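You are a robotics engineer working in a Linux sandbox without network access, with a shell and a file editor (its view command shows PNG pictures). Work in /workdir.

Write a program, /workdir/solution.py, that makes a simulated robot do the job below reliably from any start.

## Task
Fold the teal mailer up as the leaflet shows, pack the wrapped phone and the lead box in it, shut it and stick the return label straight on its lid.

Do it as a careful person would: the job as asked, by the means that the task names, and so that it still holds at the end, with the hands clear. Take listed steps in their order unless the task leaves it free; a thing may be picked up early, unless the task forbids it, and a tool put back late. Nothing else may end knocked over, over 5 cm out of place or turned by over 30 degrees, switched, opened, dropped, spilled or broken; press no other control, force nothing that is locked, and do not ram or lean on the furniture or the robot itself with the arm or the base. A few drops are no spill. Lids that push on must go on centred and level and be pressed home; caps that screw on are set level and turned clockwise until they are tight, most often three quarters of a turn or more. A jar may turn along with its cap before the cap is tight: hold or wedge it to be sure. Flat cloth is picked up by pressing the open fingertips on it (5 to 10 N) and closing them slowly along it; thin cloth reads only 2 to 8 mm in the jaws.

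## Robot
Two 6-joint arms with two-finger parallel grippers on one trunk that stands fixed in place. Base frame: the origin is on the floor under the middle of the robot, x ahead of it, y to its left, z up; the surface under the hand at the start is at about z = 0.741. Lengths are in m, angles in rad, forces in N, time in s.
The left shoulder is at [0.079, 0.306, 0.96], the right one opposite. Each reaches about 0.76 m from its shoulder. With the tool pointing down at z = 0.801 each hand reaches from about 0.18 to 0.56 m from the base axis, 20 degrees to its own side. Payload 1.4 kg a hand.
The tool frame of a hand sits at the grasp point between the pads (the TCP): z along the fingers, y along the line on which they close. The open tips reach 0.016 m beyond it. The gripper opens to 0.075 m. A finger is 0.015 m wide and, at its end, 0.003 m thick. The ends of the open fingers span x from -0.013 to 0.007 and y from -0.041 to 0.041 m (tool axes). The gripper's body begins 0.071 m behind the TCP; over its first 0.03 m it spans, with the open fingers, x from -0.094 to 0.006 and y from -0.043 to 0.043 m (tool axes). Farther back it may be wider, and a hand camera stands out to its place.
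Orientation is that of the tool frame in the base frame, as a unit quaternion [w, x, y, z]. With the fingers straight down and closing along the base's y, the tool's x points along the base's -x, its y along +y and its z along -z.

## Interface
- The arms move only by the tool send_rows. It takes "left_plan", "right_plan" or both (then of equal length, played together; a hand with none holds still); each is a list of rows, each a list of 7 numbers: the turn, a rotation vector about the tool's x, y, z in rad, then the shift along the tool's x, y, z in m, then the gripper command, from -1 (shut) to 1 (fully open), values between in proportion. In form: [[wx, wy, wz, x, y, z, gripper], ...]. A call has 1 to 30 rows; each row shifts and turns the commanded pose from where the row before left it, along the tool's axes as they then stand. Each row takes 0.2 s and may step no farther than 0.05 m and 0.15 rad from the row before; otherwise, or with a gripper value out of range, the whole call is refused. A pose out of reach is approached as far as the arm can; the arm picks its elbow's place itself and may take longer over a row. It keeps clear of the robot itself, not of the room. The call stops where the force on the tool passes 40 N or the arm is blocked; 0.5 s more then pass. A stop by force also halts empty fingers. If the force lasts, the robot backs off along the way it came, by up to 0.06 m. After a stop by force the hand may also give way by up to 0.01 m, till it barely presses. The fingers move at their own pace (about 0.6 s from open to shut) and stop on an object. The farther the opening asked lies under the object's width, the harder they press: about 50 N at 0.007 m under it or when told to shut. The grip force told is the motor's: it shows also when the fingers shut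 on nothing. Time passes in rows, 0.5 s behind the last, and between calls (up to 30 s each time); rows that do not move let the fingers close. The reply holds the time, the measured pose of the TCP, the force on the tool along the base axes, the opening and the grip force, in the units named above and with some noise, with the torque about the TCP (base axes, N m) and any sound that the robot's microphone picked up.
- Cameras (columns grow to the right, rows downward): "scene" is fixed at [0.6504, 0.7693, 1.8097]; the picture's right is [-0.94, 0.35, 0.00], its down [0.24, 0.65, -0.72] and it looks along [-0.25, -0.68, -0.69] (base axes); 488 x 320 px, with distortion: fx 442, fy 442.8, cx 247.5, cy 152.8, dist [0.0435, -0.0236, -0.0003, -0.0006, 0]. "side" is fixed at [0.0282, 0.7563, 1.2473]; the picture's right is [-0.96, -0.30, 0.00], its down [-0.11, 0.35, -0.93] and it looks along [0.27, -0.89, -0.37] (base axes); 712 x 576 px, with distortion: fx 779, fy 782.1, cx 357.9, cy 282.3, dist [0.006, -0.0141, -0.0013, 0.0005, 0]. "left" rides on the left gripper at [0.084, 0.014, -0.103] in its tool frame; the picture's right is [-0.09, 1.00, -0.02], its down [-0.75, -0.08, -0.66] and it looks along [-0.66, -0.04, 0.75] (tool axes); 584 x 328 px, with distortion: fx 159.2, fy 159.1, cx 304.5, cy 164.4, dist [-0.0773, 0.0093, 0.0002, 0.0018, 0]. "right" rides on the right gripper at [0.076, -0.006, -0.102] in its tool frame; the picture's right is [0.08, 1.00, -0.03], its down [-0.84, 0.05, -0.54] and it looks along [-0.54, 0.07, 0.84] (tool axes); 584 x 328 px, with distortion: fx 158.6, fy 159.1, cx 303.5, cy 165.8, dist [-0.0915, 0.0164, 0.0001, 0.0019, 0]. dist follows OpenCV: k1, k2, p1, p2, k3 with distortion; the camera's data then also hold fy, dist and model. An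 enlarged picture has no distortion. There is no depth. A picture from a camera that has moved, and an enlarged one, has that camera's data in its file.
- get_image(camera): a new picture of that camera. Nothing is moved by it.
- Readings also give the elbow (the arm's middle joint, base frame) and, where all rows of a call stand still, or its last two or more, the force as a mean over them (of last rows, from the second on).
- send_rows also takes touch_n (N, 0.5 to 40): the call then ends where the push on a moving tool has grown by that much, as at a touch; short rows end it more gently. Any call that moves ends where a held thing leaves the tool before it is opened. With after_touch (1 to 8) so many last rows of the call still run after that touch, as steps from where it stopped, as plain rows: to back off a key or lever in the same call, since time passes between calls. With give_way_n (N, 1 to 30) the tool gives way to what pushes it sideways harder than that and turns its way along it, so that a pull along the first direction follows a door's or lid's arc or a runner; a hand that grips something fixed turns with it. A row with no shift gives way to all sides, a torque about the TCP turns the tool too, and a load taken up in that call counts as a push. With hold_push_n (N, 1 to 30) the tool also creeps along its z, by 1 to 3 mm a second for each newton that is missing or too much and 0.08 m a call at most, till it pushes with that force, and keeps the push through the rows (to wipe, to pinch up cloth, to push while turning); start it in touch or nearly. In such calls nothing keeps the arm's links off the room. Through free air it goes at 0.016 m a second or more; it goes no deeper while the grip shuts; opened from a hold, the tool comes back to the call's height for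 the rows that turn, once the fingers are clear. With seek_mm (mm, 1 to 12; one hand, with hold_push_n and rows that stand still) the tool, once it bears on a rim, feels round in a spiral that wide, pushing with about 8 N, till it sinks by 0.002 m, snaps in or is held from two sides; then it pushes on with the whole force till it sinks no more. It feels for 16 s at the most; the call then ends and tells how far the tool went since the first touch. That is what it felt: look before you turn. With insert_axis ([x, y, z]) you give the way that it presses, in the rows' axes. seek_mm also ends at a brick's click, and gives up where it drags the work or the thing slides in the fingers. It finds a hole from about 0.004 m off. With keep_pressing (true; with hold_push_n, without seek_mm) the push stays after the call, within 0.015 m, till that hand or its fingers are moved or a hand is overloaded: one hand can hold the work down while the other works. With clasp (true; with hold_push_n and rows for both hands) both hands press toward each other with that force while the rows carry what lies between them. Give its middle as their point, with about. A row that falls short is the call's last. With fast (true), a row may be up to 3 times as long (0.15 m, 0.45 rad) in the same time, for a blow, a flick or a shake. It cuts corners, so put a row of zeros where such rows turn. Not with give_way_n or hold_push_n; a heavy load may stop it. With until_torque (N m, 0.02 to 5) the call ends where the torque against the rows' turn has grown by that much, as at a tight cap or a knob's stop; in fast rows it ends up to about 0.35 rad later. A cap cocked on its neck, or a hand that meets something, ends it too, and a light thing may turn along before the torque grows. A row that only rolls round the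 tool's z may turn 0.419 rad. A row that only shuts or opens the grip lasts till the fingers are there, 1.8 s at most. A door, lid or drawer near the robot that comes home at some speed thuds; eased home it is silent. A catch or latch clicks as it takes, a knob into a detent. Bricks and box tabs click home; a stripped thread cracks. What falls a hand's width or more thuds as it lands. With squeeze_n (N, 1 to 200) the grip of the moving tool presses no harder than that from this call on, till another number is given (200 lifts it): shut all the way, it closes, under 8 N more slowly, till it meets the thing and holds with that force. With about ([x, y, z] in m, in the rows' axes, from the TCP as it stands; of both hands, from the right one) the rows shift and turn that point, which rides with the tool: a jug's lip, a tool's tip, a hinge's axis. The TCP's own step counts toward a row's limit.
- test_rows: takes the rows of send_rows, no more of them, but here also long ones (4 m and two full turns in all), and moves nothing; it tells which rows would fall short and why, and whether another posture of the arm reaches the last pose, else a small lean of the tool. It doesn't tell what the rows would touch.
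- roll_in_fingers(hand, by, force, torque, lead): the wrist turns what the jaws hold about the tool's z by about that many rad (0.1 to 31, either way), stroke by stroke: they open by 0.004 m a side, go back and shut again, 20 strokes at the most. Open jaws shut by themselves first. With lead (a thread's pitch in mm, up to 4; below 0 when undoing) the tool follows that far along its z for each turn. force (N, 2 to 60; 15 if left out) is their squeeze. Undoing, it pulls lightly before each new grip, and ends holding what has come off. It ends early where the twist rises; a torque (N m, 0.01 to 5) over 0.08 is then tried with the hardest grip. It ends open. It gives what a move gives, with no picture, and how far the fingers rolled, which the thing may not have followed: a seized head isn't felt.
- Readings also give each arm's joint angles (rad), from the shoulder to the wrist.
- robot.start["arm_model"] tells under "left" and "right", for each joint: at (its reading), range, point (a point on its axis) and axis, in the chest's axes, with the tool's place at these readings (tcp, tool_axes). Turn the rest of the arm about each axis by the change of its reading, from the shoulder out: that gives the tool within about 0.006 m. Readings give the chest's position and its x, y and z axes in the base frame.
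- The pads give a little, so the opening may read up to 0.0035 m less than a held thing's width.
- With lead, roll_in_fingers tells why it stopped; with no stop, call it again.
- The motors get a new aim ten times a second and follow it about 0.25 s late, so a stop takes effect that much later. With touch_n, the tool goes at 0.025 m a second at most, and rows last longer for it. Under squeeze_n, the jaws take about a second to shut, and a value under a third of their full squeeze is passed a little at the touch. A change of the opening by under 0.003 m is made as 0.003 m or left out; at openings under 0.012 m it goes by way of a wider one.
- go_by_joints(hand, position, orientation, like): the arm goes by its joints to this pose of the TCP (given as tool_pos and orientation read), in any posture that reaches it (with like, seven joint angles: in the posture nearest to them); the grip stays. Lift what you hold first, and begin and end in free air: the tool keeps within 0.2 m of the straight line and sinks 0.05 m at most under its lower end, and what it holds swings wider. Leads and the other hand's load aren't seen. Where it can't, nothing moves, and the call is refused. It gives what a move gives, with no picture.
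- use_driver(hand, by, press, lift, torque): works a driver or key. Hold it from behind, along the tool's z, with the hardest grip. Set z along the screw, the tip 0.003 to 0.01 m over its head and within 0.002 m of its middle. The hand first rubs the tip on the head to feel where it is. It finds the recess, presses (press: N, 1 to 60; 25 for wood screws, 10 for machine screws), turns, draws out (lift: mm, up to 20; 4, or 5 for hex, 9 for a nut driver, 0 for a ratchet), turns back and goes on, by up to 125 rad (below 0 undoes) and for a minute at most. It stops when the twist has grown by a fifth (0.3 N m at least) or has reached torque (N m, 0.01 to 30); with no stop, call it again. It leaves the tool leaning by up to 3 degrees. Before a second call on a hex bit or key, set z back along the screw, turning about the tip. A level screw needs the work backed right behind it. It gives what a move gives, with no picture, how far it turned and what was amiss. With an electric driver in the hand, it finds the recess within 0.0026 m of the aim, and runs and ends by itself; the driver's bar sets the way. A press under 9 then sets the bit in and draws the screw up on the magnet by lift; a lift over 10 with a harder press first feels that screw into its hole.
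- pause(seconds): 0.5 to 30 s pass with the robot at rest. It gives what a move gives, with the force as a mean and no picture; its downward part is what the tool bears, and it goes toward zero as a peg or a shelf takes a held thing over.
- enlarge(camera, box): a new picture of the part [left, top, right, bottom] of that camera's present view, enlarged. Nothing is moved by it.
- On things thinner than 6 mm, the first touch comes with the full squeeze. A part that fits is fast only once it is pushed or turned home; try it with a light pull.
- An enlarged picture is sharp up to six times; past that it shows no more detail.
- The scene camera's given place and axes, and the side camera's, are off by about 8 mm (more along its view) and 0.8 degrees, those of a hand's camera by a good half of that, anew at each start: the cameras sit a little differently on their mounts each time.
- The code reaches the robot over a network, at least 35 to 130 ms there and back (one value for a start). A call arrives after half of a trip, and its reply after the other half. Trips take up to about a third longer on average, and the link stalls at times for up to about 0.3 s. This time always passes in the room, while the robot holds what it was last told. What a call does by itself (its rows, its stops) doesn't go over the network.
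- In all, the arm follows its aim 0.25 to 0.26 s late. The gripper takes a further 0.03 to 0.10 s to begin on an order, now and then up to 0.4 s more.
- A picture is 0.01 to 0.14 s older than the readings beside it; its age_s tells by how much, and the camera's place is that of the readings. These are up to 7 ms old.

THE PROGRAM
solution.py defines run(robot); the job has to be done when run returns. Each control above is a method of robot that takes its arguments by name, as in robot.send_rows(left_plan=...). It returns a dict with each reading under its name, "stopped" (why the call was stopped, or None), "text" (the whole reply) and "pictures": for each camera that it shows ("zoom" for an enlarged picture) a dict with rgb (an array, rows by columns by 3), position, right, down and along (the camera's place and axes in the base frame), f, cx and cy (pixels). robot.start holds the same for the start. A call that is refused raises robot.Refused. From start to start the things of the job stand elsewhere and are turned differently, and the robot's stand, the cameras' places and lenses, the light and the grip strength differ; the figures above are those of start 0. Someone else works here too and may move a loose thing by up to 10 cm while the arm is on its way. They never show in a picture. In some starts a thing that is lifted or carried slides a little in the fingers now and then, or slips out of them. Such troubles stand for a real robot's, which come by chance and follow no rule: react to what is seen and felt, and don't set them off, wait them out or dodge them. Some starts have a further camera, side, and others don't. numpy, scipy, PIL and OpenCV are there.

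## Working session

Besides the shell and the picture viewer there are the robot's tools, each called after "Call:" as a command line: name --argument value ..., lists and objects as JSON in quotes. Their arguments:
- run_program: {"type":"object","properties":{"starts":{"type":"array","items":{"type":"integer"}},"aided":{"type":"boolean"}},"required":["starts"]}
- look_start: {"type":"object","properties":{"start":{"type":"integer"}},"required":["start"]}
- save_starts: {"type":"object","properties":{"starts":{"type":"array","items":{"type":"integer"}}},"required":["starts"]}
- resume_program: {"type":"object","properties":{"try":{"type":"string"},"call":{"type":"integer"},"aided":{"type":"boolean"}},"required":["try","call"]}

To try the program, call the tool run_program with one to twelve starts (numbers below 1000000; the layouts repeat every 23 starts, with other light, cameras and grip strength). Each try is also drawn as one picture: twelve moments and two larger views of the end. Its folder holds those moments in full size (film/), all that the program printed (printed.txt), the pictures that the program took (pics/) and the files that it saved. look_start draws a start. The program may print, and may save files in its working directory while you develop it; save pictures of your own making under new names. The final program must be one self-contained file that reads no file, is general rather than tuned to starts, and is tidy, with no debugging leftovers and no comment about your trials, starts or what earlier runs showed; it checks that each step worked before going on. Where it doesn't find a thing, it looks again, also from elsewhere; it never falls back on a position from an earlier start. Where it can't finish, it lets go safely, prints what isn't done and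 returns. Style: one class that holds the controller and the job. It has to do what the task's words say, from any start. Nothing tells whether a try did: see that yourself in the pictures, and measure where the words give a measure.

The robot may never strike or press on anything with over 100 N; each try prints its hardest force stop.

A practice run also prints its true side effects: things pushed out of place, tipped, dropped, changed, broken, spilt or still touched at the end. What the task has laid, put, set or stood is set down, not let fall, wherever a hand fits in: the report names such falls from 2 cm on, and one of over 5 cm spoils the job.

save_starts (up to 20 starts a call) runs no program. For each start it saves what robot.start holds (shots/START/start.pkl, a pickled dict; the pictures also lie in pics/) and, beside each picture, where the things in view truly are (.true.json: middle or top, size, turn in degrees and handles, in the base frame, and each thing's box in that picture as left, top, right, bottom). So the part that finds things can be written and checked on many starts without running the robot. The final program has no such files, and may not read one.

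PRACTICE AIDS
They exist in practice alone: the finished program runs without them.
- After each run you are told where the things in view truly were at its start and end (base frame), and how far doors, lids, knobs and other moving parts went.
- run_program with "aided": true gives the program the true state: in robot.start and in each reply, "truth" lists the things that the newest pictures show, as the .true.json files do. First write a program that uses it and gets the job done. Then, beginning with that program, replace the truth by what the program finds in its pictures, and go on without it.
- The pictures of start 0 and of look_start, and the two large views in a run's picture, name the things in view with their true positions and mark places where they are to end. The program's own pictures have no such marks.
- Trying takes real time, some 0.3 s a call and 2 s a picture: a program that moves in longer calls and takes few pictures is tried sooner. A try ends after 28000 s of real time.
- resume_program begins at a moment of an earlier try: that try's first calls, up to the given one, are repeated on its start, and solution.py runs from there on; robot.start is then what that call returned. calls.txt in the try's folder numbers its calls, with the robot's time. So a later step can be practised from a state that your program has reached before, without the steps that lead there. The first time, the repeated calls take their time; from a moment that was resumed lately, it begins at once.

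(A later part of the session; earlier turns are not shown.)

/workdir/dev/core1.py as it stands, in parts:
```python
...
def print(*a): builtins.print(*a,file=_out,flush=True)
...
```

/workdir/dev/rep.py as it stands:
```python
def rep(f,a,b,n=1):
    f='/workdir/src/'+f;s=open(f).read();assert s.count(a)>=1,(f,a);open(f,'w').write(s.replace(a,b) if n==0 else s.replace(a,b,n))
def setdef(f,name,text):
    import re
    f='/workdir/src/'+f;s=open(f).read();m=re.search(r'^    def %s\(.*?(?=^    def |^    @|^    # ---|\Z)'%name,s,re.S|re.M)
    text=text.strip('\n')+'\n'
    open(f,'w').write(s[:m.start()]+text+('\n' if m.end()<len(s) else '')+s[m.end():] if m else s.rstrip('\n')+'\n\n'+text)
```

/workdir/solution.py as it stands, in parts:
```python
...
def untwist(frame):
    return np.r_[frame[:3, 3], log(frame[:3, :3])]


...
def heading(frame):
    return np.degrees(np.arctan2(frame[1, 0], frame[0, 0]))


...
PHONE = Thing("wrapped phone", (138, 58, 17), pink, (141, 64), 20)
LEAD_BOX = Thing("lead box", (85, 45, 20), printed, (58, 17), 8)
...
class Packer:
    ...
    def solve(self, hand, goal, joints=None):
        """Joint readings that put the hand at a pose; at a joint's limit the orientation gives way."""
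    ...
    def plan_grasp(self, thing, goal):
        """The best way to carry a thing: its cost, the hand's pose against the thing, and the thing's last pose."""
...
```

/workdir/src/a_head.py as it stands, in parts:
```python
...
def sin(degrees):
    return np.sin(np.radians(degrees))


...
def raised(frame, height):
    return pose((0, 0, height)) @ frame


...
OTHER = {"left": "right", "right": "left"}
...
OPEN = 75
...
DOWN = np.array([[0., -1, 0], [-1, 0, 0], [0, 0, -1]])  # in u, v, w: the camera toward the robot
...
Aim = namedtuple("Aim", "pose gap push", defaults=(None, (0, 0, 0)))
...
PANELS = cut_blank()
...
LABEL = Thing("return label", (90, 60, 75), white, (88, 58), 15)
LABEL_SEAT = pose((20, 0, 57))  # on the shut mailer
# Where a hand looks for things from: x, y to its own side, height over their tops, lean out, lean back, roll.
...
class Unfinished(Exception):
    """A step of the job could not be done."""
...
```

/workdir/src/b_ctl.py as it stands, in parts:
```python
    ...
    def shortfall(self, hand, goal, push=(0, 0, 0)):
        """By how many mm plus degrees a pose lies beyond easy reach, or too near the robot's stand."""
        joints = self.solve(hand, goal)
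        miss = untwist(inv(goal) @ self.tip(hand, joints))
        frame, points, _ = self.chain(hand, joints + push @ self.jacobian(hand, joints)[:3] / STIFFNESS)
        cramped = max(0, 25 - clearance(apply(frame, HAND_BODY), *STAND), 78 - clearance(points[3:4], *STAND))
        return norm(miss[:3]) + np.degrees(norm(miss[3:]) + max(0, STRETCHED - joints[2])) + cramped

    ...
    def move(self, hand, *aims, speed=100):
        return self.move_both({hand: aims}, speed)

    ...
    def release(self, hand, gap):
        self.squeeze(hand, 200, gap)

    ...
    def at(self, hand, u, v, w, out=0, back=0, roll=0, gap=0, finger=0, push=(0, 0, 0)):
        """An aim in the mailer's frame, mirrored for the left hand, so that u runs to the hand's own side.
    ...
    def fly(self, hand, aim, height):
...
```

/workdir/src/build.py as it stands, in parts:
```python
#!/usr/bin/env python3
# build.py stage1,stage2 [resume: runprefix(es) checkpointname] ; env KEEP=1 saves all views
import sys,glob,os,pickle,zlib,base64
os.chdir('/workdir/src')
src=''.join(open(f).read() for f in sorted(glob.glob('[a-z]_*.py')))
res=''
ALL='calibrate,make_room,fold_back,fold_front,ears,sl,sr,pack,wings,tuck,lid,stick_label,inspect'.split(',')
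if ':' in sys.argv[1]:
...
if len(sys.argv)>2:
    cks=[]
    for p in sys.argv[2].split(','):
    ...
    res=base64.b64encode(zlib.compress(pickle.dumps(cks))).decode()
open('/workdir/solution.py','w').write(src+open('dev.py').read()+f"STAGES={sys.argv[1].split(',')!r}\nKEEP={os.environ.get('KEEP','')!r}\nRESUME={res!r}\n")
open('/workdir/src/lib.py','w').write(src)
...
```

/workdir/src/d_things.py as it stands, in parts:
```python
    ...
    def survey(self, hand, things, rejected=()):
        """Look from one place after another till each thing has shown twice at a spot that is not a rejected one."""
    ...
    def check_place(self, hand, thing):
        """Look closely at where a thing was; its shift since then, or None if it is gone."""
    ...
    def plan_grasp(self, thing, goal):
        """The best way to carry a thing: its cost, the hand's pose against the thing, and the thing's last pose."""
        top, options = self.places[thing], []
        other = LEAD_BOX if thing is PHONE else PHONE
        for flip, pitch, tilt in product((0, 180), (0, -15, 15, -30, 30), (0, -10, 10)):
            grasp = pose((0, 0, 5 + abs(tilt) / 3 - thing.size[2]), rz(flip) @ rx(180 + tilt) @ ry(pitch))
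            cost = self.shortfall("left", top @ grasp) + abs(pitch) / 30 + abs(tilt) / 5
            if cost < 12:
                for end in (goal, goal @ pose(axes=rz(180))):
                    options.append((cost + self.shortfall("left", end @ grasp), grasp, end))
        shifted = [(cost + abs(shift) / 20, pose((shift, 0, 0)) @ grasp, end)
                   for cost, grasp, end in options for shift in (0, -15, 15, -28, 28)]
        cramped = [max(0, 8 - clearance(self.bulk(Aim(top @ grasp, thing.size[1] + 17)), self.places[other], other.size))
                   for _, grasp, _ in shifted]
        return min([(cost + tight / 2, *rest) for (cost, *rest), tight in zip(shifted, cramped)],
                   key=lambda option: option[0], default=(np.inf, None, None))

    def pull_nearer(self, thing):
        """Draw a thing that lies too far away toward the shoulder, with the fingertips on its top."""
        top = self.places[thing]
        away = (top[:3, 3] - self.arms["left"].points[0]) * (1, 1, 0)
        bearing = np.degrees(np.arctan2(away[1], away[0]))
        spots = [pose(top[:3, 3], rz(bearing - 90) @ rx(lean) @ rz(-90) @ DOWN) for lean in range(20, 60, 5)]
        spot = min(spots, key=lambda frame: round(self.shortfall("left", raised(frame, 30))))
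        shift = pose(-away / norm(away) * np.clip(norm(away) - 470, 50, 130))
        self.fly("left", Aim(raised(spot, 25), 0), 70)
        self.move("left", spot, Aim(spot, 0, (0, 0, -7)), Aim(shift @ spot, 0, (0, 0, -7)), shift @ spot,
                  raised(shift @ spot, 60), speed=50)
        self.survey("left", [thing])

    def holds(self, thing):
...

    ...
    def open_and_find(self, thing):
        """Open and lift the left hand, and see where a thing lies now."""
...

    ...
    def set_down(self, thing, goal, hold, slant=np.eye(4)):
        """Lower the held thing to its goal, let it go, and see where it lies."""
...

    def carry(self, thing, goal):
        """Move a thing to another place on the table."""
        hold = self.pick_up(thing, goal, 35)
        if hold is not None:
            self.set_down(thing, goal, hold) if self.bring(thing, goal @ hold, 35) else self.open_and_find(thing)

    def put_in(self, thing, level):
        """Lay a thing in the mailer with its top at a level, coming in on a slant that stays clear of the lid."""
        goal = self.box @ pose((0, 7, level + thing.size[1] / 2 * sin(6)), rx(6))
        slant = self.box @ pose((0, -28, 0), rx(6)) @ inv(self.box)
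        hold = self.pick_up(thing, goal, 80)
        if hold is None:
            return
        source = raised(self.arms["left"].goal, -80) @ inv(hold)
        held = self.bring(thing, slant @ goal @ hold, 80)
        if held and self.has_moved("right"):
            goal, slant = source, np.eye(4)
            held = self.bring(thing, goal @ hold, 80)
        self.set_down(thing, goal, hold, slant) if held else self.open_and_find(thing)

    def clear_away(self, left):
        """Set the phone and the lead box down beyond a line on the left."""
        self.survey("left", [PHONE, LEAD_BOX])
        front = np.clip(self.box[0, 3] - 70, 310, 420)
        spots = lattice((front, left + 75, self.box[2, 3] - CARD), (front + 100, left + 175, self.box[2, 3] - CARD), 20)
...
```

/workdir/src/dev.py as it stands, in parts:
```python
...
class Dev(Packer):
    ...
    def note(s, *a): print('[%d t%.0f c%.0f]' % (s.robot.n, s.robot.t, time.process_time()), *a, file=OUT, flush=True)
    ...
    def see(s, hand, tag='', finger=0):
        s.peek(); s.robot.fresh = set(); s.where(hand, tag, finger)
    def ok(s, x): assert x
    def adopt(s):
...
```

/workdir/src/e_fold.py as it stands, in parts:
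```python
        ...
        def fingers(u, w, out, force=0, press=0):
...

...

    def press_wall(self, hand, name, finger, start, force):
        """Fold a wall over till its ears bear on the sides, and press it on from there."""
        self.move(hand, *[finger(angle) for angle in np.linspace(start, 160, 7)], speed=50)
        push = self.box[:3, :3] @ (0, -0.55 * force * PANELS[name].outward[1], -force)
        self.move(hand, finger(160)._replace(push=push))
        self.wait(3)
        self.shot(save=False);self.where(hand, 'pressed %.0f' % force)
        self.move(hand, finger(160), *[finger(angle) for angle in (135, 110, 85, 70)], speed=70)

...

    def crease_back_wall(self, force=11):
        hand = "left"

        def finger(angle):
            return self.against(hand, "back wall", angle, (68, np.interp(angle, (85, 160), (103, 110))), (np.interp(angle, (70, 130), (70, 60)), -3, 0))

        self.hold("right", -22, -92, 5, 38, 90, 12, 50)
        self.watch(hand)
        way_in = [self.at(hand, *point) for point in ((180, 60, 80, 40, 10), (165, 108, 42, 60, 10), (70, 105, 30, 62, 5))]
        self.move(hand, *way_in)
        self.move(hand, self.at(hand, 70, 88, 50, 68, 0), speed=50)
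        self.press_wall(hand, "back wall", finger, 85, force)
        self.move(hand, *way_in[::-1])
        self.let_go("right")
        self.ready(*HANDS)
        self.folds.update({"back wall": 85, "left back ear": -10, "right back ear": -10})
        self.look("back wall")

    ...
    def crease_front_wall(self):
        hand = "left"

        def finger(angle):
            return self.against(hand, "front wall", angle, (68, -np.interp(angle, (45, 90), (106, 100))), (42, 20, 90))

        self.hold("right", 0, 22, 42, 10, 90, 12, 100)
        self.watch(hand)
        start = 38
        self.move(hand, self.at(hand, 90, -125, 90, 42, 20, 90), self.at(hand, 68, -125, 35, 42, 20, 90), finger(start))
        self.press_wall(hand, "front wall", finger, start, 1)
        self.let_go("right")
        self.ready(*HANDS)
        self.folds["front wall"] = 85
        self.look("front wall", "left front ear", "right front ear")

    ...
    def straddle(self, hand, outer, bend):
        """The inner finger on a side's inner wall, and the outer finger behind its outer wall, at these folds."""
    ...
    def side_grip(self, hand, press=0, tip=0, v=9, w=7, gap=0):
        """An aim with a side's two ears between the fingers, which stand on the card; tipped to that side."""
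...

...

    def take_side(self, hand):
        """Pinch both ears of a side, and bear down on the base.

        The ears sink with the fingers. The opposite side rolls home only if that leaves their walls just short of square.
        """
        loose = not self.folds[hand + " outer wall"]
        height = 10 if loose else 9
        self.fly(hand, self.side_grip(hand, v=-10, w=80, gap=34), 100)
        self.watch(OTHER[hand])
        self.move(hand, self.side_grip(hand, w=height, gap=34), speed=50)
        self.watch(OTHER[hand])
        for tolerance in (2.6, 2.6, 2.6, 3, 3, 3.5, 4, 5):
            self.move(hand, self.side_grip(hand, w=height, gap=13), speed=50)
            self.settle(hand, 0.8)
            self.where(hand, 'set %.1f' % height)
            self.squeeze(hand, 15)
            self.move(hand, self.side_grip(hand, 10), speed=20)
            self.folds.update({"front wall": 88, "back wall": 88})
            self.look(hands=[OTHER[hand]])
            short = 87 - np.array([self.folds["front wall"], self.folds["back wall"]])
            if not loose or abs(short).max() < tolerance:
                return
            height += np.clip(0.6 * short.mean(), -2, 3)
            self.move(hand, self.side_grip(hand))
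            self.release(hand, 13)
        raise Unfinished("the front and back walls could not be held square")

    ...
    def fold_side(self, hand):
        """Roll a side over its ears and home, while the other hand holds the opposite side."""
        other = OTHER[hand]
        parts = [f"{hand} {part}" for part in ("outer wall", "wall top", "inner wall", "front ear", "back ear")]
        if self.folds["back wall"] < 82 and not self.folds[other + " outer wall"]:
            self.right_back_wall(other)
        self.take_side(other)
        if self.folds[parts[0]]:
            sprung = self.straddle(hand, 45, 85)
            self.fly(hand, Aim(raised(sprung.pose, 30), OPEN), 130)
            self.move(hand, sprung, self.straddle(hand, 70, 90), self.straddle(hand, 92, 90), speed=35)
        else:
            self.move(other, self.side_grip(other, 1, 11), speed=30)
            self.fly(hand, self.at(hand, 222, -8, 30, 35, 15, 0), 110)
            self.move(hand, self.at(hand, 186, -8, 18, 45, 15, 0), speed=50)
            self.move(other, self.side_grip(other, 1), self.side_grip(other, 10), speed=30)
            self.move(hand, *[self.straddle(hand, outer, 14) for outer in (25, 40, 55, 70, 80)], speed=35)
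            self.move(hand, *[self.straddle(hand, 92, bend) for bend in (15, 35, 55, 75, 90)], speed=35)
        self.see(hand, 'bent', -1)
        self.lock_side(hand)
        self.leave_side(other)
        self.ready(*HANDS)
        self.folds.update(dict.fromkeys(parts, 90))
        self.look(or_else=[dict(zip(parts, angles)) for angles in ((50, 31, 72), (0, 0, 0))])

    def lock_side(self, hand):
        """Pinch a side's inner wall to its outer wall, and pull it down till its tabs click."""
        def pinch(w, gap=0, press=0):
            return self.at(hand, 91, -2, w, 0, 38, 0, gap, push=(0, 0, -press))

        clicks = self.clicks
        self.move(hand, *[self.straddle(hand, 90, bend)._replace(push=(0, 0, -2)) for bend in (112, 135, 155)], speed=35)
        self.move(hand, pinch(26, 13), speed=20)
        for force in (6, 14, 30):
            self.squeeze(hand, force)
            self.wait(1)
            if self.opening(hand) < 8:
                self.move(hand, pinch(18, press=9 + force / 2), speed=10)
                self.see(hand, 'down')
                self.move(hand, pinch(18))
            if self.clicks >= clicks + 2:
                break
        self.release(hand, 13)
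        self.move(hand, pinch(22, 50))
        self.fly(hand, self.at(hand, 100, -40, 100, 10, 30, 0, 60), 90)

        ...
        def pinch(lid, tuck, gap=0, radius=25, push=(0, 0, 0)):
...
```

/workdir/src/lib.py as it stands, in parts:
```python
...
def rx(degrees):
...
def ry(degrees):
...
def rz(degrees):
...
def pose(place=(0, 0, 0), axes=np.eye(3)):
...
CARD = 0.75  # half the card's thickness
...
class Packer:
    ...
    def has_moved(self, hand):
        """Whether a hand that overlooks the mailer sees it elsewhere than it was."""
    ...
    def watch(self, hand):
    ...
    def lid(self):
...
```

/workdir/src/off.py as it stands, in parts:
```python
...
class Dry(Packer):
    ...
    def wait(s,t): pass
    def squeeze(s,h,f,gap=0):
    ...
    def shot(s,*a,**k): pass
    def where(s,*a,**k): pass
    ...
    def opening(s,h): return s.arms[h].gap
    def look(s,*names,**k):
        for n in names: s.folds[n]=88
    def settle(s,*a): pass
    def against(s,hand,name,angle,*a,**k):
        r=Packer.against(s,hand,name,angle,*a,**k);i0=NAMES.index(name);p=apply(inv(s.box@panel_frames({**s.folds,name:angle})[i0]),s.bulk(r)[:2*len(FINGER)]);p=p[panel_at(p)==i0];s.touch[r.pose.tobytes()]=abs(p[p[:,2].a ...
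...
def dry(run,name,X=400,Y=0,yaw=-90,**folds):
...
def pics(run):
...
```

```bash
cd /workdir; sed -n 1,12p runs/096_start7/out.txt | cut -c1-200; dev/T <<'E'
j=job('096_start7','fail')
for h,a in j.arms.items(): a.sense=np.zeros(6)
print(j.arms['left'].limits.round(2).tolist())
z=j.box[2,3]-CARD+20
for x,y in ((179,175),(170,250),(200,175),(200,300),(220,120),(170,400)):
  for yaw in (0,45,90,135,160):
    top=pose((x,y,z),rz(yaw));R=[]
    for flip,pitch,tilt in product((0,180),(0,-15,15,-30,30,-45,45),(0,-10,10,-20,20)):
        g=pose((0,0,5+abs(tilt)/3-20),rz(flip)@rx(180+tilt)@ry(pitch))
        R.append((round(j.shortfall('left',top@g)),flip,pitch,tilt))
    R.sort(key=lambda r:(r[0]+abs(r[2])/30+abs(r[3])/5))
    print(x,y,yaw,R[:3])
E
```

```text
[31 t35 c2] cal left 12 [0.8 0.7 1.7 1.1 1.9 0.7 0.6 0.5 0.7 0.9 0.6 1.1] [336.3  19.2 750.9] -99.0
[57 t67 c3] cal right 12 [1.2 1.  1.1 1.  2.9 1.1 1.  1.2 1.4 1.2 1.1 1.4] [333.7   9.6 749.8] -99.8
[58 t69 c3] == checkpoint calibrate call 58
[58 t69 c3] gauge [2.  5.4 1.4]
[58 t69 c3]  [335.  14.] -99.4 err [0. 0.] 0.6 tilt 0 
[72 t82 c4] found 1.00 label err (-3.0,1.1,0.2) 0.9 
[93 t107 c4] grasp lead box [  0.    0.  -15.    3.1   0.    0.4] 26.200000000000003
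[96 t111 c4] things retu (518,-282) 155 err (1,1) 1 wrap (444,212) 21 err (7,2) 1 lead (192,196) 159 err (13,21) 0
[169 t171 c7] things retu (518,-282) 155 err (1,1) 1 wrap (444,212) 21 err (7,2) 1 lead (182,171) 160 err (3,-4) 1
[225 t224 c10] things retu (518,-282) 155 err (1,1) 1 wrap (444,212) 21 err (7,2) 1 lead (182,171) 164 err (3,-5) 5
[281 t277 c12] things retu (518,-282) 155 err (1,1) 1 wrap (444,212) 21 err (7,2) 1 lead (182,171) 160 err (3,-5) 1
[337 t329 c15] things retu (518,-282) 155 err (1,1) 1 wrap (444,212) 21 err (7,2) 1 lead (183,171) 160 err (4,-4) 1
[[-2.58, -1.54, 0.03, -1.54, 0.03, -2.06], [3.02, 2.06, 3.05, 1.54, 3.11, 2.06]]
179 175 0 [(0, 180, 15, 0), (0, 180, 30, 0), (0, 180, 45, 0)]
179 175 45 [(0, 180, 30, 0), (0, 180, 45, 0), (0, 180, 15, -10)]
179 175 90 [(1, 0, 0, 20), (2, 180, 0, -20), (3, 0, -15, 20)]
179 175 135 [(0, 0, 30, 0), (0, 0, 45, 0), (0, 0, 15, 10)]
179 175 160 [(0, 0, 15, 0), (0, 0, 30, 0), (0, 0, 45, 0)]
170 250 0 [(0, 180, 15, 0), (0, 180, 30, 0), (0, 180, 45, 0)]
170 250 45 [(0, 180, 30, 0), (0, 180, 45, 0), (0, 180, 30, -10)]
170 250 90 [(7, 180, -15, -20), (10, 0, 0, 20), (11, 180, 0, -20)]
170 250 135 [(0, 0, 45, 0), (0, 0, 30, 10), (0, 0, 45, -10)]
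170 250 160 [(0, 0, 15, 0), (0, 0, 30, 0), (0, 0, 45, 0)]
200 175 0 [(0, 180, 15, 0), (0, 180, 30, 0), (0, 180, 45, 0)]
200 175 45 [(0, 180, 15, 0), (0, 0, -30, 0), (0, 180, 30, 0)]
200 175 90 [(0, 0, 0, 10), (0, 0, -15, 10), (0, 0, 15, 10)]
200 175 135 [(0, 0, 15, 0), (0, 0, 30, 0), (0, 0, 45, 0)]
200 175 160 [(0, 0, 15, 0), (0, 0, 30, 0), (0, 0, 45, 0)]
200 300 0 [(0, 180, 15, 0), (0, 180, 30, 0), (0, 180, 45, 0)]
200 300 45 [(0, 180, 15, 0), (0, 180, 30, 0), (0, 180, 45, 0)]
200 300 90 [(0, 0, 0, 10), (0, 180, 0, -10), (0, 0, -15, 10)]
200 300 135 [(0, 0, 15, 0), (0, 0, 30, 0), (0, 0, 45, 0)]
200 300 160 [(0, 0, 15, 0), (0, 0, 30, 0), (0, 0, 45, 0)]
220 120 0 [(0, 180, 15, 0), (0, 180, 30, 0), (0, 180, 45, 0)]
220 120 45 [(0, 180, 0, 0), (0, 180, 15, 0), (0, 0, -30, 0)]
220 120 90 [(0, 0, 0, 0), (0, 0, -15, 0), (0, 0, 15, 0)]
220 120 135 [(0, 0, 15, 0), (0, 0, 30, 0), (0, 0, 45, 0)]
220 120 160 [(0, 0, 15, 0), (0, 0, 30, 0), (0, 0, 45, 0)]
170 400 0 [(0, 180, 15, 0), (0, 180, 30, 0), (0, 180, 45, 0)]
170 400 45 [(0, 180, 15, 0), (0, 180, 30, 0), (0, 180, 45, 0)]
170 400 90 [(0, 180, 15, 0), (1, 180, 0, 0), (0, 180, 30, 0)]
170 400 135 [(0, 180, 15, 0), (0, 180, 30, 0), (0, 0, 45, 0)]
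170 400 160 [(0, 0, 15, 0), (0, 0, 30, 0), (0, 0, 45, 0)]
```

```bash
cd /workdir; sed -n 94,135p runs/096_start7/calls.txt | cut -c1-110; diff <(sed -n '/def plan_grasp/,/def holds/p' runs/096_start7/solution.py) <(sed -n '/def plan_grasp/,/def holds/p' solution.py); dev/T <<'E'
j=job('096_start7','fail')
j.places={t:j.places[t.name] for t in (PHONE,LEAD_BOX)}
print(j.places[LEAD_BOX][:3,3],heading(j.places[LEAD_BOX]),j.arms['left'].sense)
goal=pose((330,400,j.box[2,3]+19),rz(90))
c,g,e=j.plan_grasp(LEAD_BOX,goal);print(c,None if g is None else untwist(g))
top=j.places[LEAD_BOX]
for flip,pitch in product((0,180),(0,15,30,45,-15,-30)):
    g=pose((0,0,5-20),rz(flip)@rx(180)@ry(pitch));q=j.solve('left',top@g);print(flip,pitch,round(j.shortfall('left',top@g)),round(j.shortfall('left',top@g@pose((0,0,-70)))),q.round(2).tolist())
E
```

```text
94 108.9 s send_rows
95 110.8 s send_rows
96 111.0 s enlarge
97 112.9 s send_rows
98 113.0 s enlarge
99 114.7 s send_rows
100 118.1 s send_rows
101 118.2 s enlarge
102 118.3 s enlarge
103 118.4 s enlarge
104 118.5 s enlarge
105 119.6 s send_rows
106 121.6 s send_rows
107 121.7 s enlarge
108 121.8 s enlarge
109 121.9 s enlarge
110 122.0 s enlarge
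111 123.2 s send_rows
112 125.2 s send_rows
113 125.3 s enlarge
114 125.4 s enlarge
115 125.5 s enlarge
116 125.6 s enlarge
117 126.7 s send_rows
118 129.9 s send_rows
119 130.1 s enlarge
120 130.2 s enlarge
121 130.3 s enlarge
122 130.4 s enlarge
123 133.1 s send_rows
124 133.2 s enlarge
125 133.3 s enlarge
126 133.4 s enlarge
127 133.5 s enlarge
128 136.8 s send_rows
129 136.9 s enlarge
130 138.3 s send_rows
131 141.7 s send_rows
132 141.8 s enlarge
133 141.9 s enlarge
134 142.0 s enlarge
135 142.2 s enlarge
[182.6 170.6 769.6] 160.34617614746094 [-1.  -0.7  1.  -1.   1.  -1. ]
0.5012367848099006 [  0.    0.  -15.    3.1   0.    0.4]
0 0 6 0 [0.69, 0.21, 2.57, 0.38, 1.49, 0.4]
0 15 0 0 [0.63, 0.45, 2.32, 0.63, 1.41, 0.33]
0 30 0 0 [0.59, 0.7, 2.08, 0.89, 1.36, 0.26]
0 45 0 0 [0.57, 0.96, 1.83, 1.15, 1.32, 0.2]
0 -15 34 0 [0.79, -0.02, 2.81, 0.13, 1.61, 0.49]
0 -30 69 7 [0.96, -0.17, 3.0, -0.1, 1.79, 0.61]
180 0 71 17 [1.24, 0.03, 2.87, 0.27, 1.7, -2.01]
180 15 76 4 [1.35, 0.0, 3.0, 0.07, 1.81, -2.01]
180 30 108 33 [1.61, 0.24, 3.0, -0.06, 2.02, -1.76]
180 45 130 79 [1.98, 0.76, 3.0, -0.39, 2.32, -1.32]
180 -15 70 29 [1.13, 0.15, 2.68, 0.5, 1.6, -2.01]
180 -30 72 38 [1.03, 0.31, 2.49, 0.71, 1.5, -2.01]
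```

```bash
cd /workdir; grep -n "enlarge\|get_image" runs/096_start7/calls.txt | awk '{print NR, $0}' | sed -n '38,52p'; dev/T <<'E'
P=pics('096_start7')
for c in P[36:50]: print(c['n'],np.round(np.array(c['position'])*1e3),np.round(c['along'],2).tolist(),round(c['f']))
E
```

```text
38 76:76 90.0 s enlarge
39 77:77 90.1 s enlarge
40 78:78 90.2 s enlarge
41 79:79 90.3 s enlarge
42 82:82 93.6 s enlarge
43 83:83 93.7 s enlarge
44 84:84 93.8 s enlarge
45 85:85 94.0 s enlarge
46 87:87 98.4 s enlarge
47 96:96 111.0 s enlarge
48 98:98 113.0 s enlarge
49 101:101 118.2 s enlarge
50 102:102 118.3 s enlarge
51 103:103 118.4 s enlarge
52 104:104 118.5 s enlarge
90 [ 328.  198. 1053.] [-0.03, -0.3, -0.95] 322
91 [ 328.  198. 1053.] [-0.03, -0.3, -0.95] 323
92 [ 328.  198. 1053.] [-0.03, -0.3, -0.95] 323
95 [ 422.  278. 1081.] [-0.04, -0.3, -0.95] 323
96 [ 422.  278. 1081.] [-0.04, -0.3, -0.95] 322
97 [ 422.  278. 1081.] [-0.04, -0.3, -0.95] 323
98 [ 422.  278. 1081.] [-0.04, -0.3, -0.95] 323
101 [211. 238. 962.] [0.36, -0.17, -0.92] 250
111 [196. 247. 982.] [0.37, -0.18, -0.91] 249
114 [168. 214. 966.] [0.36, -0.18, -0.92] 254
117 [ 329.  199. 1057.] [-0.03, -0.29, -0.96] 323
118 [ 329.  199. 1057.] [-0.03, -0.29, -0.96] 322
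119 [ 329.  199. 1057.] [-0.03, -0.29, -0.96] 323
120 [ 329.  199. 1057.] [-0.03, -0.29, -0.96] 323
```

```bash
cd /workdir; dev/T <<'E'
P={c['n']:c for c in pics('096_start7')}
r=[cv2.resize(cv2.imread(P[n]['file']),(480,270)) for n in (101,111,114)]
cv2.imwrite('/workdir/view/a.png',np.hstack(r))
E
```

```text
(no output)
```

View /workdir/view/a.png

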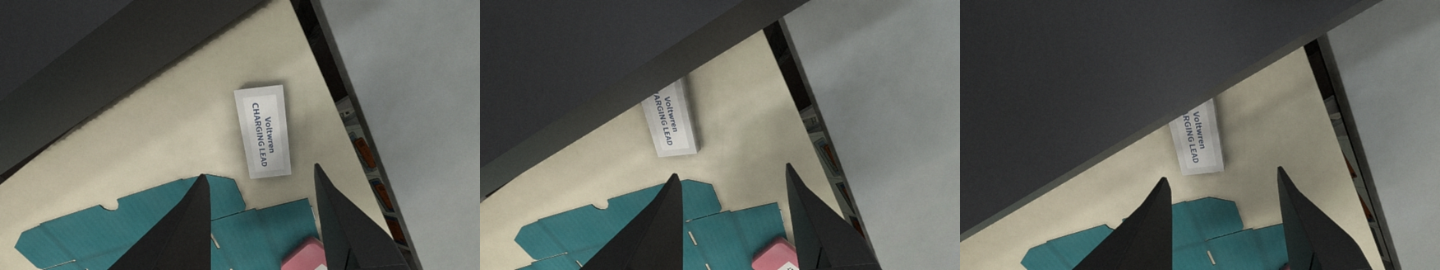

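```bash
cd /workdir/src; python3 - <<'E'
from rep import *
# B
setdef('d_things.py','pull_nearer','''
    def slide_into_reach(self, thing):
        """Slide a thing that lies too far or too near to be grasped, with the fingertips on its top."""
        top = self.places[thing]
        away = (top[:3, 3] - self.arms["left"].points[0]) * (1, 1, 0)
        bearing = np.degrees(np.arctan2(away[1], away[0]))
        spots = [pose(top[:3, 3], rz(bearing - 90) @ rx(lean) @ rz(roll) @ DOWN)
                 for roll, lean in product((-90, 0, 90), (*range(20, 60, 5), 0, -20, -40))]
        spot = min(spots, key=lambda frame: round(self.shortfall("left", frame) + self.shortfall("left", raised(frame, 30))))
        shift = pose((70, 0, 0) if norm(away) < 300 else -away / norm(away) * np.clip(norm(away) - 470, 50, 130))
        self.fly("left", Aim(raised(spot, 25), 0), 70)
        self.move("left", spot, Aim(spot, 0, (0, 0, -7)), Aim(shift @ spot, 0, (0, 0, -7)), shift @ spot,
                  raised(shift @ spot, 60), speed=50)
        self.survey("left", [thing])
''')
setdef('d_things.py','pick_up','''
    def approach(self, thing, goal):
        """Bring the open hand over a thing; the grasp and the thing's last pose as planned, or None."""
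        hand, hidden = "left", False
        for _ in range(5):
            top = self.places[thing]
            _, grasp, end = self.plan_grasp(thing, goal)
            if grasp is None:
                self.slide_into_reach(thing)
                continue
            self.fly(hand, Aim(top @ grasp @ pose((0, 0, -70)), OPEN), 110)
            shift = self.check_place(hand, thing)
            if shift is None and not hidden:
                self.survey(hand, [thing])
                hidden = norm((top - self.places[thing])[:2, 3]) < 14
            elif shift is None or shift < 20:
                return grasp, end
        return None

    def pick_up(self, thing, goal):
        """Lift a thing just clear of the other one; the hand's pose against the thing at its goal, or None."""
        hand, plan = "left", self.approach(thing, goal)
        if plan is None:
            return None
        grasp, end = plan
        spot = self.places[thing] @ grasp
        self.move(hand, Aim(raised(spot, 30), thing.size[1] + 17))
        self.settle(hand, 2)
        self.move(hand, spot, speed=50)
        self.squeeze(hand, thing.squeeze, thing.size[1] - 18)
        self.wait(0.5)
        self.note('grasp', thing.name, untwist(grasp), self.opening(hand))
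        if self.holds(thing) and self.move(hand, raised(spot, LOW_CARRY), speed=120) and self.holds(thing):
            return inv(goal) @ end @ grasp
        self.open_and_find(thing)
        return None
''')
setdef('d_things.py','bring','''
    def bring(self, thing, spot, height=LOW_CARRY):
        """Take the held thing over a place of the hand; False, with the thing found anew, if it has slipped out."""
        self.move("left", *[raised(frame, self.box[2, 3] + height + 5 - frame[2, 3])
                            for frame in (self.arms["left"].goal, spot)], speed=120)
        self.settle("left", 2)
        if self.holds(thing):
            return True
        self.open_and_find(thing)
        return False
''')
setdef('d_things.py','carry','''
    def carry(self, thing, goal):
        """Move a thing to another place on the table."""
        hold = self.pick_up(thing, goal)
        if hold is not None and self.bring(thing, goal @ hold):
            self.set_down(thing, goal, hold)
''')
setdef('d_things.py','put_in','''
    def put_in(self, thing, level):
        """Lay a thing in the mailer with its top at a level: turned beside it, and on a slant that clears the lid."""
        goal = self.box @ pose((0, 7, level + thing.size[1] / 2 * sin(6)), rx(6))
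        beside, slant = (self.box @ pose((u, -28, 0), rx(6)) @ inv(self.box) for u in (-250, 0))
        hold = self.pick_up(thing, goal)
        if hold is None:
            return
        source = raised(self.arms["left"].goal, -LOW_CARRY) @ inv(hold)
        for offset, height in ((beside, LOW_CARRY), (slant, HIGH_CARRY)):
            if not self.bring(thing, offset @ goal @ hold, height):
                return
            if self.has_moved("right"):
                if self.bring(thing, source @ hold, height):
                    self.set_down(thing, source, hold)
                return
        self.set_down(thing, goal, hold, slant)
''')
rep('d_things.py','options.append((cost + self.shortfall("left", end @ grasp), grasp, end))','''turn = abs(heading(inv(top) @ end))
                    options.append((cost + self.shortfall("left", end @ grasp) + turn / 200, grasp, end))''')
rep('a_head.py','LABEL_SEAT =','LOW_CARRY, HIGH_CARRY = 35, 80  # how high a thing is carried: over the other one, over the mailer\'s walls\nLABEL_SEAT =')
# C
setdef('e_fold.py','take_side','''
    def pinch_ears(self, hand, height):
        """Pinch both ears of a side anew at a height, and take them down till the fingers bear on the base."""
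        if not self.arms[hand].gap:
            self.move(hand, self.side_grip(hand))
            self.release(hand, 20)
        self.move(hand, self.side_grip(hand, w=height, gap=20), speed=50)
        self.settle(hand, 0.8)
        self.where(hand, 'set %.1f' % height)
        self.squeeze(hand, 15)
        self.move(hand, self.side_grip(hand, 10), speed=20)

    def take_side(self, hand):
        """Hold the mailer down by one side.

        Loose ears sink with the fingers. The opposite side rolls home only if that leaves their walls just short of square.
        """
        loose = not self.folds[hand + " outer wall"]
        height = 10 if loose else 9
        self.fly(hand, self.side_grip(hand, v=-10, w=80, gap=34), 100)
        self.watch(OTHER[hand])
        self.move(hand, self.side_grip(hand, w=height, gap=34), speed=50)
        self.watch(OTHER[hand])
        if loose and self.trial('low'): return self.pinch_ears(hand, 5)
        for tolerance in (2.2, 2.2, 2.2, 2.5, 2.5, 3, 3, 3.5, 4, 5):
            self.pinch_ears(hand, height)
            self.folds.update({"front wall": 88, "back wall": 88})
            self.look(hands=[OTHER[hand]])
            short = np.array([85.8 - self.folds["front wall"], 87.2 - self.folds["back wall"]])
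            if not loose or abs(short).max() < tolerance:
                return
            height += np.clip(0.6 * short.mean(), -2, 3)
        raise Unfinished("the front and back walls could not be held square")
''')
rep('e_fold.py','''            sprung = self.straddle(hand, 45, 85)
            self.fly(hand, Aim(raised(sprung.pose, 30), OPEN), 130)
            self.move(hand, sprung, self.straddle(hand, 70, 90), self.straddle(hand, 92, 90), speed=35)
''','''            way = [self.at(hand, u, -8, w, 50, 25, 0, OPEN, 1, (-force, 0, 0))
                   for u, w, force in ((150, 25, 0), (126, 23, 0), (113, 35, 0.5), (92, 40, 1.5))]
            self.fly(hand, way[0], 130)
            self.move(hand, *way, self.straddle(hand, 92, 90)._replace(push=way[-1].push), speed=35)
''')
rep('e_fold.py','''        for force in (6, 14, 30):
            self.squeeze(hand, force)
            self.wait(1)
            if self.opening(hand) < 8:
                self.move(hand, pinch(18, press=9 + force / 2), speed=10)
                self.see(hand, 'down')
                self.move(hand, pinch(18))
            if self.clicks >= clicks + 2:
                break
''','''        for force in (6, 14, 20, 30):
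            self.squeeze(hand, force)
            self.wait(1)
            if self.opening(hand) > 8:
                continue
            self.move(hand, pinch(18, press=9 + force / 2), speed=10)
            self.see(hand, 'down')
            self.move(hand, pinch(18))
            if self.clicks >= clicks + 2:
                break
            if force == 14 and not self.folds[OTHER[hand] + " outer wall"]:
                # An ear may stand too high for the top of the side.
                self.release(hand, 13)
                self.move(hand, pinch(26, 13), speed=20)
                self.pinch_ears(OTHER[hand], 15)
''')
setdef('e_fold.py','press_wall','''
    def press_wall(self, hand, name, finger, start, turn, force):
        """Fold a wall over till its ears bear on the sides, and press it on from there."""
        self.move(hand, *[finger(angle) for angle in np.linspace(start, turn, 7)], speed=50)
        push = self.box[:3, :3] @ (0, -0.55 * force * PANELS[name].outward[1], -force)
        self.move(hand, finger(turn)._replace(push=push))
        self.wait(3)
        self.shot(save=False);self.where(hand, 'pressed %.0f' % force)
        self.move(hand, *[finger(angle) for angle in (turn, 135, 110, 85, 70)], speed=70)
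''')
rep('e_fold.py','def crease_back_wall(self, force=11):','def crease_back_wall(self):')
rep('e_fold.py','finger, 85, force)','finger, 85, 160, 11)')
rep('e_fold.py','finger, start, 1)','finger, start, 153, 0.5)')
rep('dev.py',"    def ok(s, x)","""    def trial(s, name):
        done = s.__dict__.setdefault('tried', set())
        if name in done or name not in TRIAL: return False
        done.add(name); on = int(s.arms['left'].zero[0]*1000) % TRIAL[name] == 0
        if on: s.note('TRIAL', name)
        return on
    def ok(s, x)""")
rep('build.py','''KEEP={os''','''TRIAL=dict({os.environ.get('TRIAL','')})\\nKEEP={os''')
rep('off.py',"    def settle(s,*a): pass","    def settle(s,*a): pass\n    def trial(s,*a): pass")
E
TRIAL=low=2 ./build.py :; cd ..; dev/T <<'E'
j=dry('096_start15','ears',434,70,-90,fw=88,bw=88,lfe=88,rfe=88,lbe=88,rbe=88,low=50,lwt=42,liw=64)
j.watch=lambda h:0;j.clicks=0;j.recommand=lambda h:0
j.fold_side('left')
j=dry('096_start7','fail');j.recommand=lambda h:0;j.survey=lambda *a:0;j.box=pose((400,-300,j.box[2,3]),rz(-90))
for x,y in ((179,175),(170,250),(165,330),(640,200),(560,560),(680,380)):
    print(x,y);j.places={LEAD_BOX:pose((x,y,j.box[2,3]+20),rz(90))};j.slide_into_reach(LEAD_BOX)
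E
```

```text
  r [89  9  7] f/b4 f/rfe-9 f/rbe-6 f/row4 
  r [89  9  7] f/b4 f/rfe-9 f/rbe-6 f/row4 
  r [89  9  7] f/b4 f/rfe-9 f/rbe-6 f/row4 
  r [89  9  7] f/b4 f/rfe-9 f/rbe-6 f/row4 
  l [89 -8 64] f/low-3 f/lwt-2 f/liw2 
  l [68 -8 69] f/lfe1 f/liw-3 
  l [71 -8 47] f/liw-4 
  l [72 -8 37] f/liw-5 
  l [82 -8 21] f/liw-6 
  l [91 -2 26] f/liw-7 
  l [91 -2 18] f/lfe-9 f/lbe3 f/liw-9 
  l [91 -2 26] f/liw-7 
  r [89  9  7] f/b4 f/rfe-9 f/rbe-6 f/row4 
  r [89  9  7] f/b4 f/rfe-9 f/rbe-6 f/row4 
  l [91 -2 18] f/lfe-9 f/lbe3 f/liw-9 
  l [91 -2 22] f/low-1 f/lwt1 f/liw-4 
  r [89  9  7] f/b4 f/rfe-9 f/rbe-6 f/row4 
179 175
  l [ 475 -221   20] table23 
170 250
165 330
640 200
560 560
680 380
```

Call:
run_program --starts '[0,3,4,5,7,9,13,14,15,18,19,21]' --aided true

```text
start 0: the program ran to its end; ended at 1175 s after 864 calls; force stops 0; side effects: none; picture: runs/111_start0/film.png
truly, at the start (base frame, m): teal mailer middle [0.268, -0.105, 0.742], turned -62.0 degrees; wrapped phone middle [0.499, 0.028, 0.751], turned -93.0 degrees; teal mailer inside top [0.271, -0.104, 0.743], turned -62.0 degrees; lead box middle [0.38, 0.076, 0.752], turned -162.0 degrees; return label middle [0.363, -0.404, 0.816], turned -117.0 degrees; teal mailer right inner wall middle [0.352, -0.267, 0.742], turned to -0.0 degrees (shut 90.0, open 0.0); label feeder middle [0.396, -0.421, 0.778], turned -117.0 degrees; teal mailer right wall top middle [0.338, -0.239, 0.742], turned to -0.0 degrees (shut 90.0, open 0.0); teal mailer right outer wall middle [0.323, -0.212, 0.742], turned to -0.0 degrees (shut 90.0, open 0.0); teal mailer right front ear middle [0.246, -0.244, 0.742], turned to -0.0 degrees (shut 90.0, open 0.0); teal mailer right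 back ear middle [0.394, -0.167, 0.742], turned to -0.0 degrees (shut 90.0, open 0.0); green wide plug middle [0.26, -0.506, 0.745], turned 130.0 degrees; blue wide plug middle [0.281, -0.528, 0.746], turned 167.0 degrees; teal mailer front wall middle [0.193, -0.145, 0.742], turned to -0.0 degrees (shut 90.0, open 0.0); blue small plug middle [0.297, -0.548, 0.745], turned 172.0 degrees; teal mailer right lid wing middle [0.467, -0.118, 0.742], turned to 0.0 degrees (shut 90.0, open 0.0)
truly, at the end (base frame, m): teal mailer middle [0.429, 0.081, 0.742], turned -93.0 degrees; wrapped phone middle [0.406, 0.384, 0.749], turned -90.0 degrees; teal mailer inside top [0.433, 0.081, 0.743], turned -93.0 degrees; lead box middle [0.306, 0.382, 0.75], turned -91.0 degrees; return label middle [0.363, -0.404, 0.816], turned -117.0 degrees; teal mailer left inner wall middle [0.438, 0.257, 0.766], turned to -0.5 degrees (shut 90.0, open 0.0); teal mailer left front ear middle [0.398, 0.172, 0.773], turned to 88.7 degrees (shut 90.0, open 0.0); teal mailer left wall top middle [0.437, 0.231, 0.748], turned to 30.1 degrees (shut 90.0, open 0.0); teal mailer right inner wall middle [0.42, -0.101, 0.743], turned to 0.8 degrees (shut 90.0, open 0.0); teal mailer right front ear middle [0.389, -0.008, 0.773], turned to 84.6 degrees (shut 90.0, open 0.0); teal mailer right wall top middle [0.421, -0.07, 0.742], turned to 0.8 degrees (shut 90.0, open 0.0); teal mailer right lid wing middle [0.492, -0.027, 0.856], turned to -0.8 degrees (shut 90.0, open 0.0); teal mailer left lid wing middle [0.504, 0.181, 0.856], turned to -2.7 degrees (shut 90.0, open 0.0); teal mailer left outer wall middle [0.435, 0.201, 0.744], turned to 4.9 degrees (shut 90.0, open 0.0); teal mailer right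 outer wall middle [0.423, -0.039, 0.742], turned to 0.0 degrees (shut 90.0, open 0.0); teal mailer left back ear middle [0.469, 0.173, 0.772], turned to 76.9 degrees (shut 90.0, open 0.0)
truly, parts that move: teal mailer right inner wall turns from 90 (shut) to 0 (open) degrees: -0 at the start, -0 to 2.4 on the way, 0.8 at the end; teal mailer right wall top turns from 90 (shut) to 0 (open) degrees: -0 at the start, -0 to 2.9 on the way, 0.8 at the end; teal mailer right outer wall turns from 90 (shut) to 0 (open) degrees: -0 at the start, -0 to 10.8 on the way, 0 at the end; teal mailer right front ear turns from 90 (shut) to 0 (open) degrees: -0 at the start, -7 to 148 on the way, 84.6 at the end; teal mailer right back ear turns from 90 (shut) to 0 (open) degrees: -0 at the start, -7.9 to 151.7 on the way, 86.9 at the end; teal mailer front wall turns from 90 (shut) to 0 (open) degrees: -0 at the start, -0 to 141.2 on the way, 81.8 at the end; teal mailer right lid wing turns from 90 (shut) to 0 (open) degrees: 0 at the start, -4.1 to 0.7 on the way, -0.8 at the end; teal mailer left lid wing turns from 90 (shut) to 0 (open) degrees: -0 at the start, -31.1 to 34.2 on the way, -2.7 at the end

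start 3: the program ran to its end; ended at 1010 s after 741 calls; force stops 0; side effects: none; picture: runs/111_start3/film.png
truly, at the start (base frame, m): teal mailer middle [0.32, -0.077, 0.74], turned -74.0 degrees; wrapped phone middle [0.576, 0.203, 0.747], turned 28.0 degrees; teal mailer inside top [0.324, -0.076, 0.741], turned -74.0 degrees; lead box middle [0.429, 0.212, 0.749], turned -87.0 degrees; return label middle [0.403, -0.345, 0.814], turned -67.0 degrees; teal mailer right outer wall middle [0.353, -0.192, 0.74], turned to -0.0 degrees (shut 90.0, open 0.0); teal mailer right wall top middle [0.362, -0.223, 0.74], turned to 0.0 degrees (shut 90.0, open 0.0); teal mailer right back ear middle [0.432, -0.163, 0.74], turned to 0.0 degrees (shut 90.0, open 0.0); teal mailer right inner wall middle [0.37, -0.252, 0.74], turned to 0.0 degrees (shut 90.0, open 0.0); teal mailer right front ear middle [0.271, -0.209, 0.74], turned to -0.0 degrees (shut 90.0, open 0.0); teal mailer left inner wall middle [0.27, 0.098, 0.74], turned to 0.0 degrees (shut 90.0, open 0.0); teal mailer left back ear middle [0.369, 0.055, 0.74], turned to 0.0 degrees (shut 90.0, open 0.0); teal mailer back wall middle [0.402, -0.054, 0.74], turned to -0.0 degrees (shut 90.0, open 0.0); teal mailer left wall top middle [0.279, 0.068, 0.74], turned to 0.0 degrees (shut 90.0, open 0.0); teal mailer front wall middle [0.239, -0.1, 0.74], turned to 0.0 degrees (shut 90.0, open 0.0); teal mailer left lid wing middle [0.456, 0.07, 0.74], turned to 0.0 degrees (shut 90.0, open 0.0)
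truly, at the end (base frame, m): teal mailer middle [0.442, 0.137, 0.74], turned -90.0 degrees; wrapped phone middle [0.405, 0.406, 0.747], turned 89.0 degrees; teal mailer inside top [0.446, 0.137, 0.741], turned -90.0 degrees; lead box middle [0.305, 0.404, 0.749], turned -90.0 degrees; return label middle [0.403, -0.345, 0.814], turned -67.0 degrees; teal mailer left wall top middle [0.441, 0.265, 0.787], turned to 25.4 degrees (shut 90.0, open 0.0); teal mailer left inner wall middle [0.441, 0.24, 0.803], turned to 76.0 degrees (shut 90.0, open 0.0); teal mailer left front ear middle [0.406, 0.227, 0.77], turned to 87.0 degrees (shut 90.0, open 0.0); teal mailer right inner wall middle [0.443, -0.045, 0.742], turned to 0.8 degrees (shut 90.0, open 0.0); teal mailer right front ear middle [0.407, 0.047, 0.77], turned to 87.1 degrees (shut 90.0, open 0.0); teal mailer right wall top middle [0.443, -0.014, 0.741], turned to 0.9 degrees (shut 90.0, open 0.0); teal mailer left outer wall middle [0.441, 0.246, 0.763], turned to 51.2 degrees (shut 90.0, open 0.0); teal mailer right lid wing middle [0.513, 0.033, 0.853], turned to -0.9 degrees (shut 90.0, open 0.0); teal mailer right outer wall middle [0.442, 0.017, 0.74], turned to 0.7 degrees (shut 90.0, open 0.0); teal mailer left lid wing middle [0.512, 0.242, 0.853], turned to -2.8 degrees (shut 90.0, open 0.0); teal mailer right back ear middle [0.477, 0.046, 0.77], turned to 83.4 degrees (shut 90.0, open 0.0)
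truly, parts that move: teal mailer right outer wall turns from 90 (shut) to 0 (open) degrees: -0 at the start, -0 to 11 on the way, 0.7 at the end; teal mailer right wall top turns from 90 (shut) to 0 (open) degrees: 0 at the start, 0 to 2.9 on the way, 0.9 at the end; teal mailer right back ear turns from 90 (shut) to 0 (open) degrees: 0 at the start, -7.3 to 144.6 on the way, 83.4 at the end; teal mailer right inner wall turns from 90 (shut) to 0 (open) degrees: 0 at the start, 0 to 2.5 on the way, 0.8 at the end; teal mailer right front ear turns from 90 (shut) to 0 (open) degrees: -0 at the start, -12.7 to 152.5 on the way, 87.1 at the end; teal mailer left inner wall turns from 90 (shut) to 0 (open) degrees: 0 at the start, 0 to 129.2 on the way, 76 at the end; teal mailer left back ear turns from 90 (shut) to 0 (open) degrees: 0 at the start, -17 to 147.7 on the way, 84.6 at the end; teal mailer back wall turns from 90 (shut) to 0 (open) degrees: -0 at the start, -0 to 147.6 on the way, 83.2 at the end

start 4: the program ran to its end; ended at 1167 s after 742 calls; force stops 0; side effects: none; picture: runs/111_start4/film.png
truly, at the start (base frame, m): teal mailer middle [0.435, -0.017, 0.735], turned -128.0 degrees; wrapped phone middle [0.63, 0.184, 0.742], turned 178.0 degrees; teal mailer inside top [0.438, -0.019, 0.736], turned -128.0 degrees; lead box middle [0.507, 0.25, 0.743], turned -175.0 degrees; return label middle [0.609, -0.317, 0.809], turned -79.0 degrees; teal mailer right wall top middle [0.342, -0.136, 0.735], turned to 0.0 degrees (shut 90.0, open 0.0); teal mailer right inner wall middle [0.323, -0.16, 0.735], turned to 0.0 degrees (shut 90.0, open 0.0); teal mailer right outer wall middle [0.361, -0.111, 0.735], turned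 to -0.0 degrees (shut 90.0, open 0.0); teal mailer right front ear middle [0.3, -0.055, 0.735], turned to -0.0 degrees (shut 90.0, open 0.0); teal mailer right back ear middle [0.431, -0.157, 0.735], turned to 0.0 degrees (shut 90.0, open 0.0); teal mailer front wall middle [0.368, 0.035, 0.735], turned to 0.0 degrees (shut 90.0, open 0.0); teal mailer back wall middle [0.502, -0.069, 0.735], turned to -0.0 degrees (shut 90.0, open 0.0); teal mailer right lid wing middle [0.505, -0.204, 0.735], turned to 0.0 degrees (shut 90.0, open 0.0); teal mailer lid middle [0.568, -0.121, 0.735], turned to -0.0 degrees (shut 90.0, open 0.0); teal mailer left front ear middle [0.439, 0.124, 0.735], turned to -0.0 degrees (shut 90.0, open 0.0); teal mailer left outer wall middle [0.509, 0.078, 0.735], turned to -0.0 degrees (shut 90.0, open 0.0)
truly, at the end (base frame, m): teal mailer middle [0.437, 0.107, 0.735], turned -96.0 degrees; wrapped phone middle [0.439, 0.112, 0.744], turned -97.0 degrees; teal mailer inside top [0.441, 0.107, 0.736], turned -96.0 degrees; lead box middle [0.435, 0.115, 0.762], turned -97.0 degrees; return label middle [0.435, 0.086, 0.792], turned -96.0 degrees; teal mailer left wall top middle [0.447, 0.196, 0.793], turned to 89.5 degrees (shut 90.0, open 0.0); teal mailer right wall top middle [0.427, 0.019, 0.793], turned to 88.1 degrees (shut 90.0, open 0.0); teal mailer left front ear middle [0.415, 0.199, 0.762], turned to 89.5 degrees (shut 90.0, open 0.0); teal mailer left outer wall middle [0.447, 0.198, 0.764], turned to 89.6 degrees (shut 90.0, open 0.0); teal mailer right outer wall middle [0.427, 0.017, 0.764], turned to 89.6 degrees (shut 90.0, open 0.0); teal mailer left lid wing middle [0.446, 0.189, 0.769], turned to 91.1 degrees (shut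 90.0, open 0.0); teal mailer left inner wall middle [0.447, 0.193, 0.764], turned to 90.3 degrees (shut 90.0, open 0.0); teal mailer right inner wall middle [0.428, 0.022, 0.764], turned to 91.9 degrees (shut 90.0, open 0.0); teal mailer right lid wing middle [0.428, 0.027, 0.769], turned to 94.1 degrees (shut 90.0, open 0.0); teal mailer left back ear middle [0.478, 0.192, 0.762], turned to 89.5 degrees (shut 90.0, open 0.0); teal mailer right back ear middle [0.458, 0.016, 0.762], turned to 89.5 degrees (shut 90.0, open 0.0)
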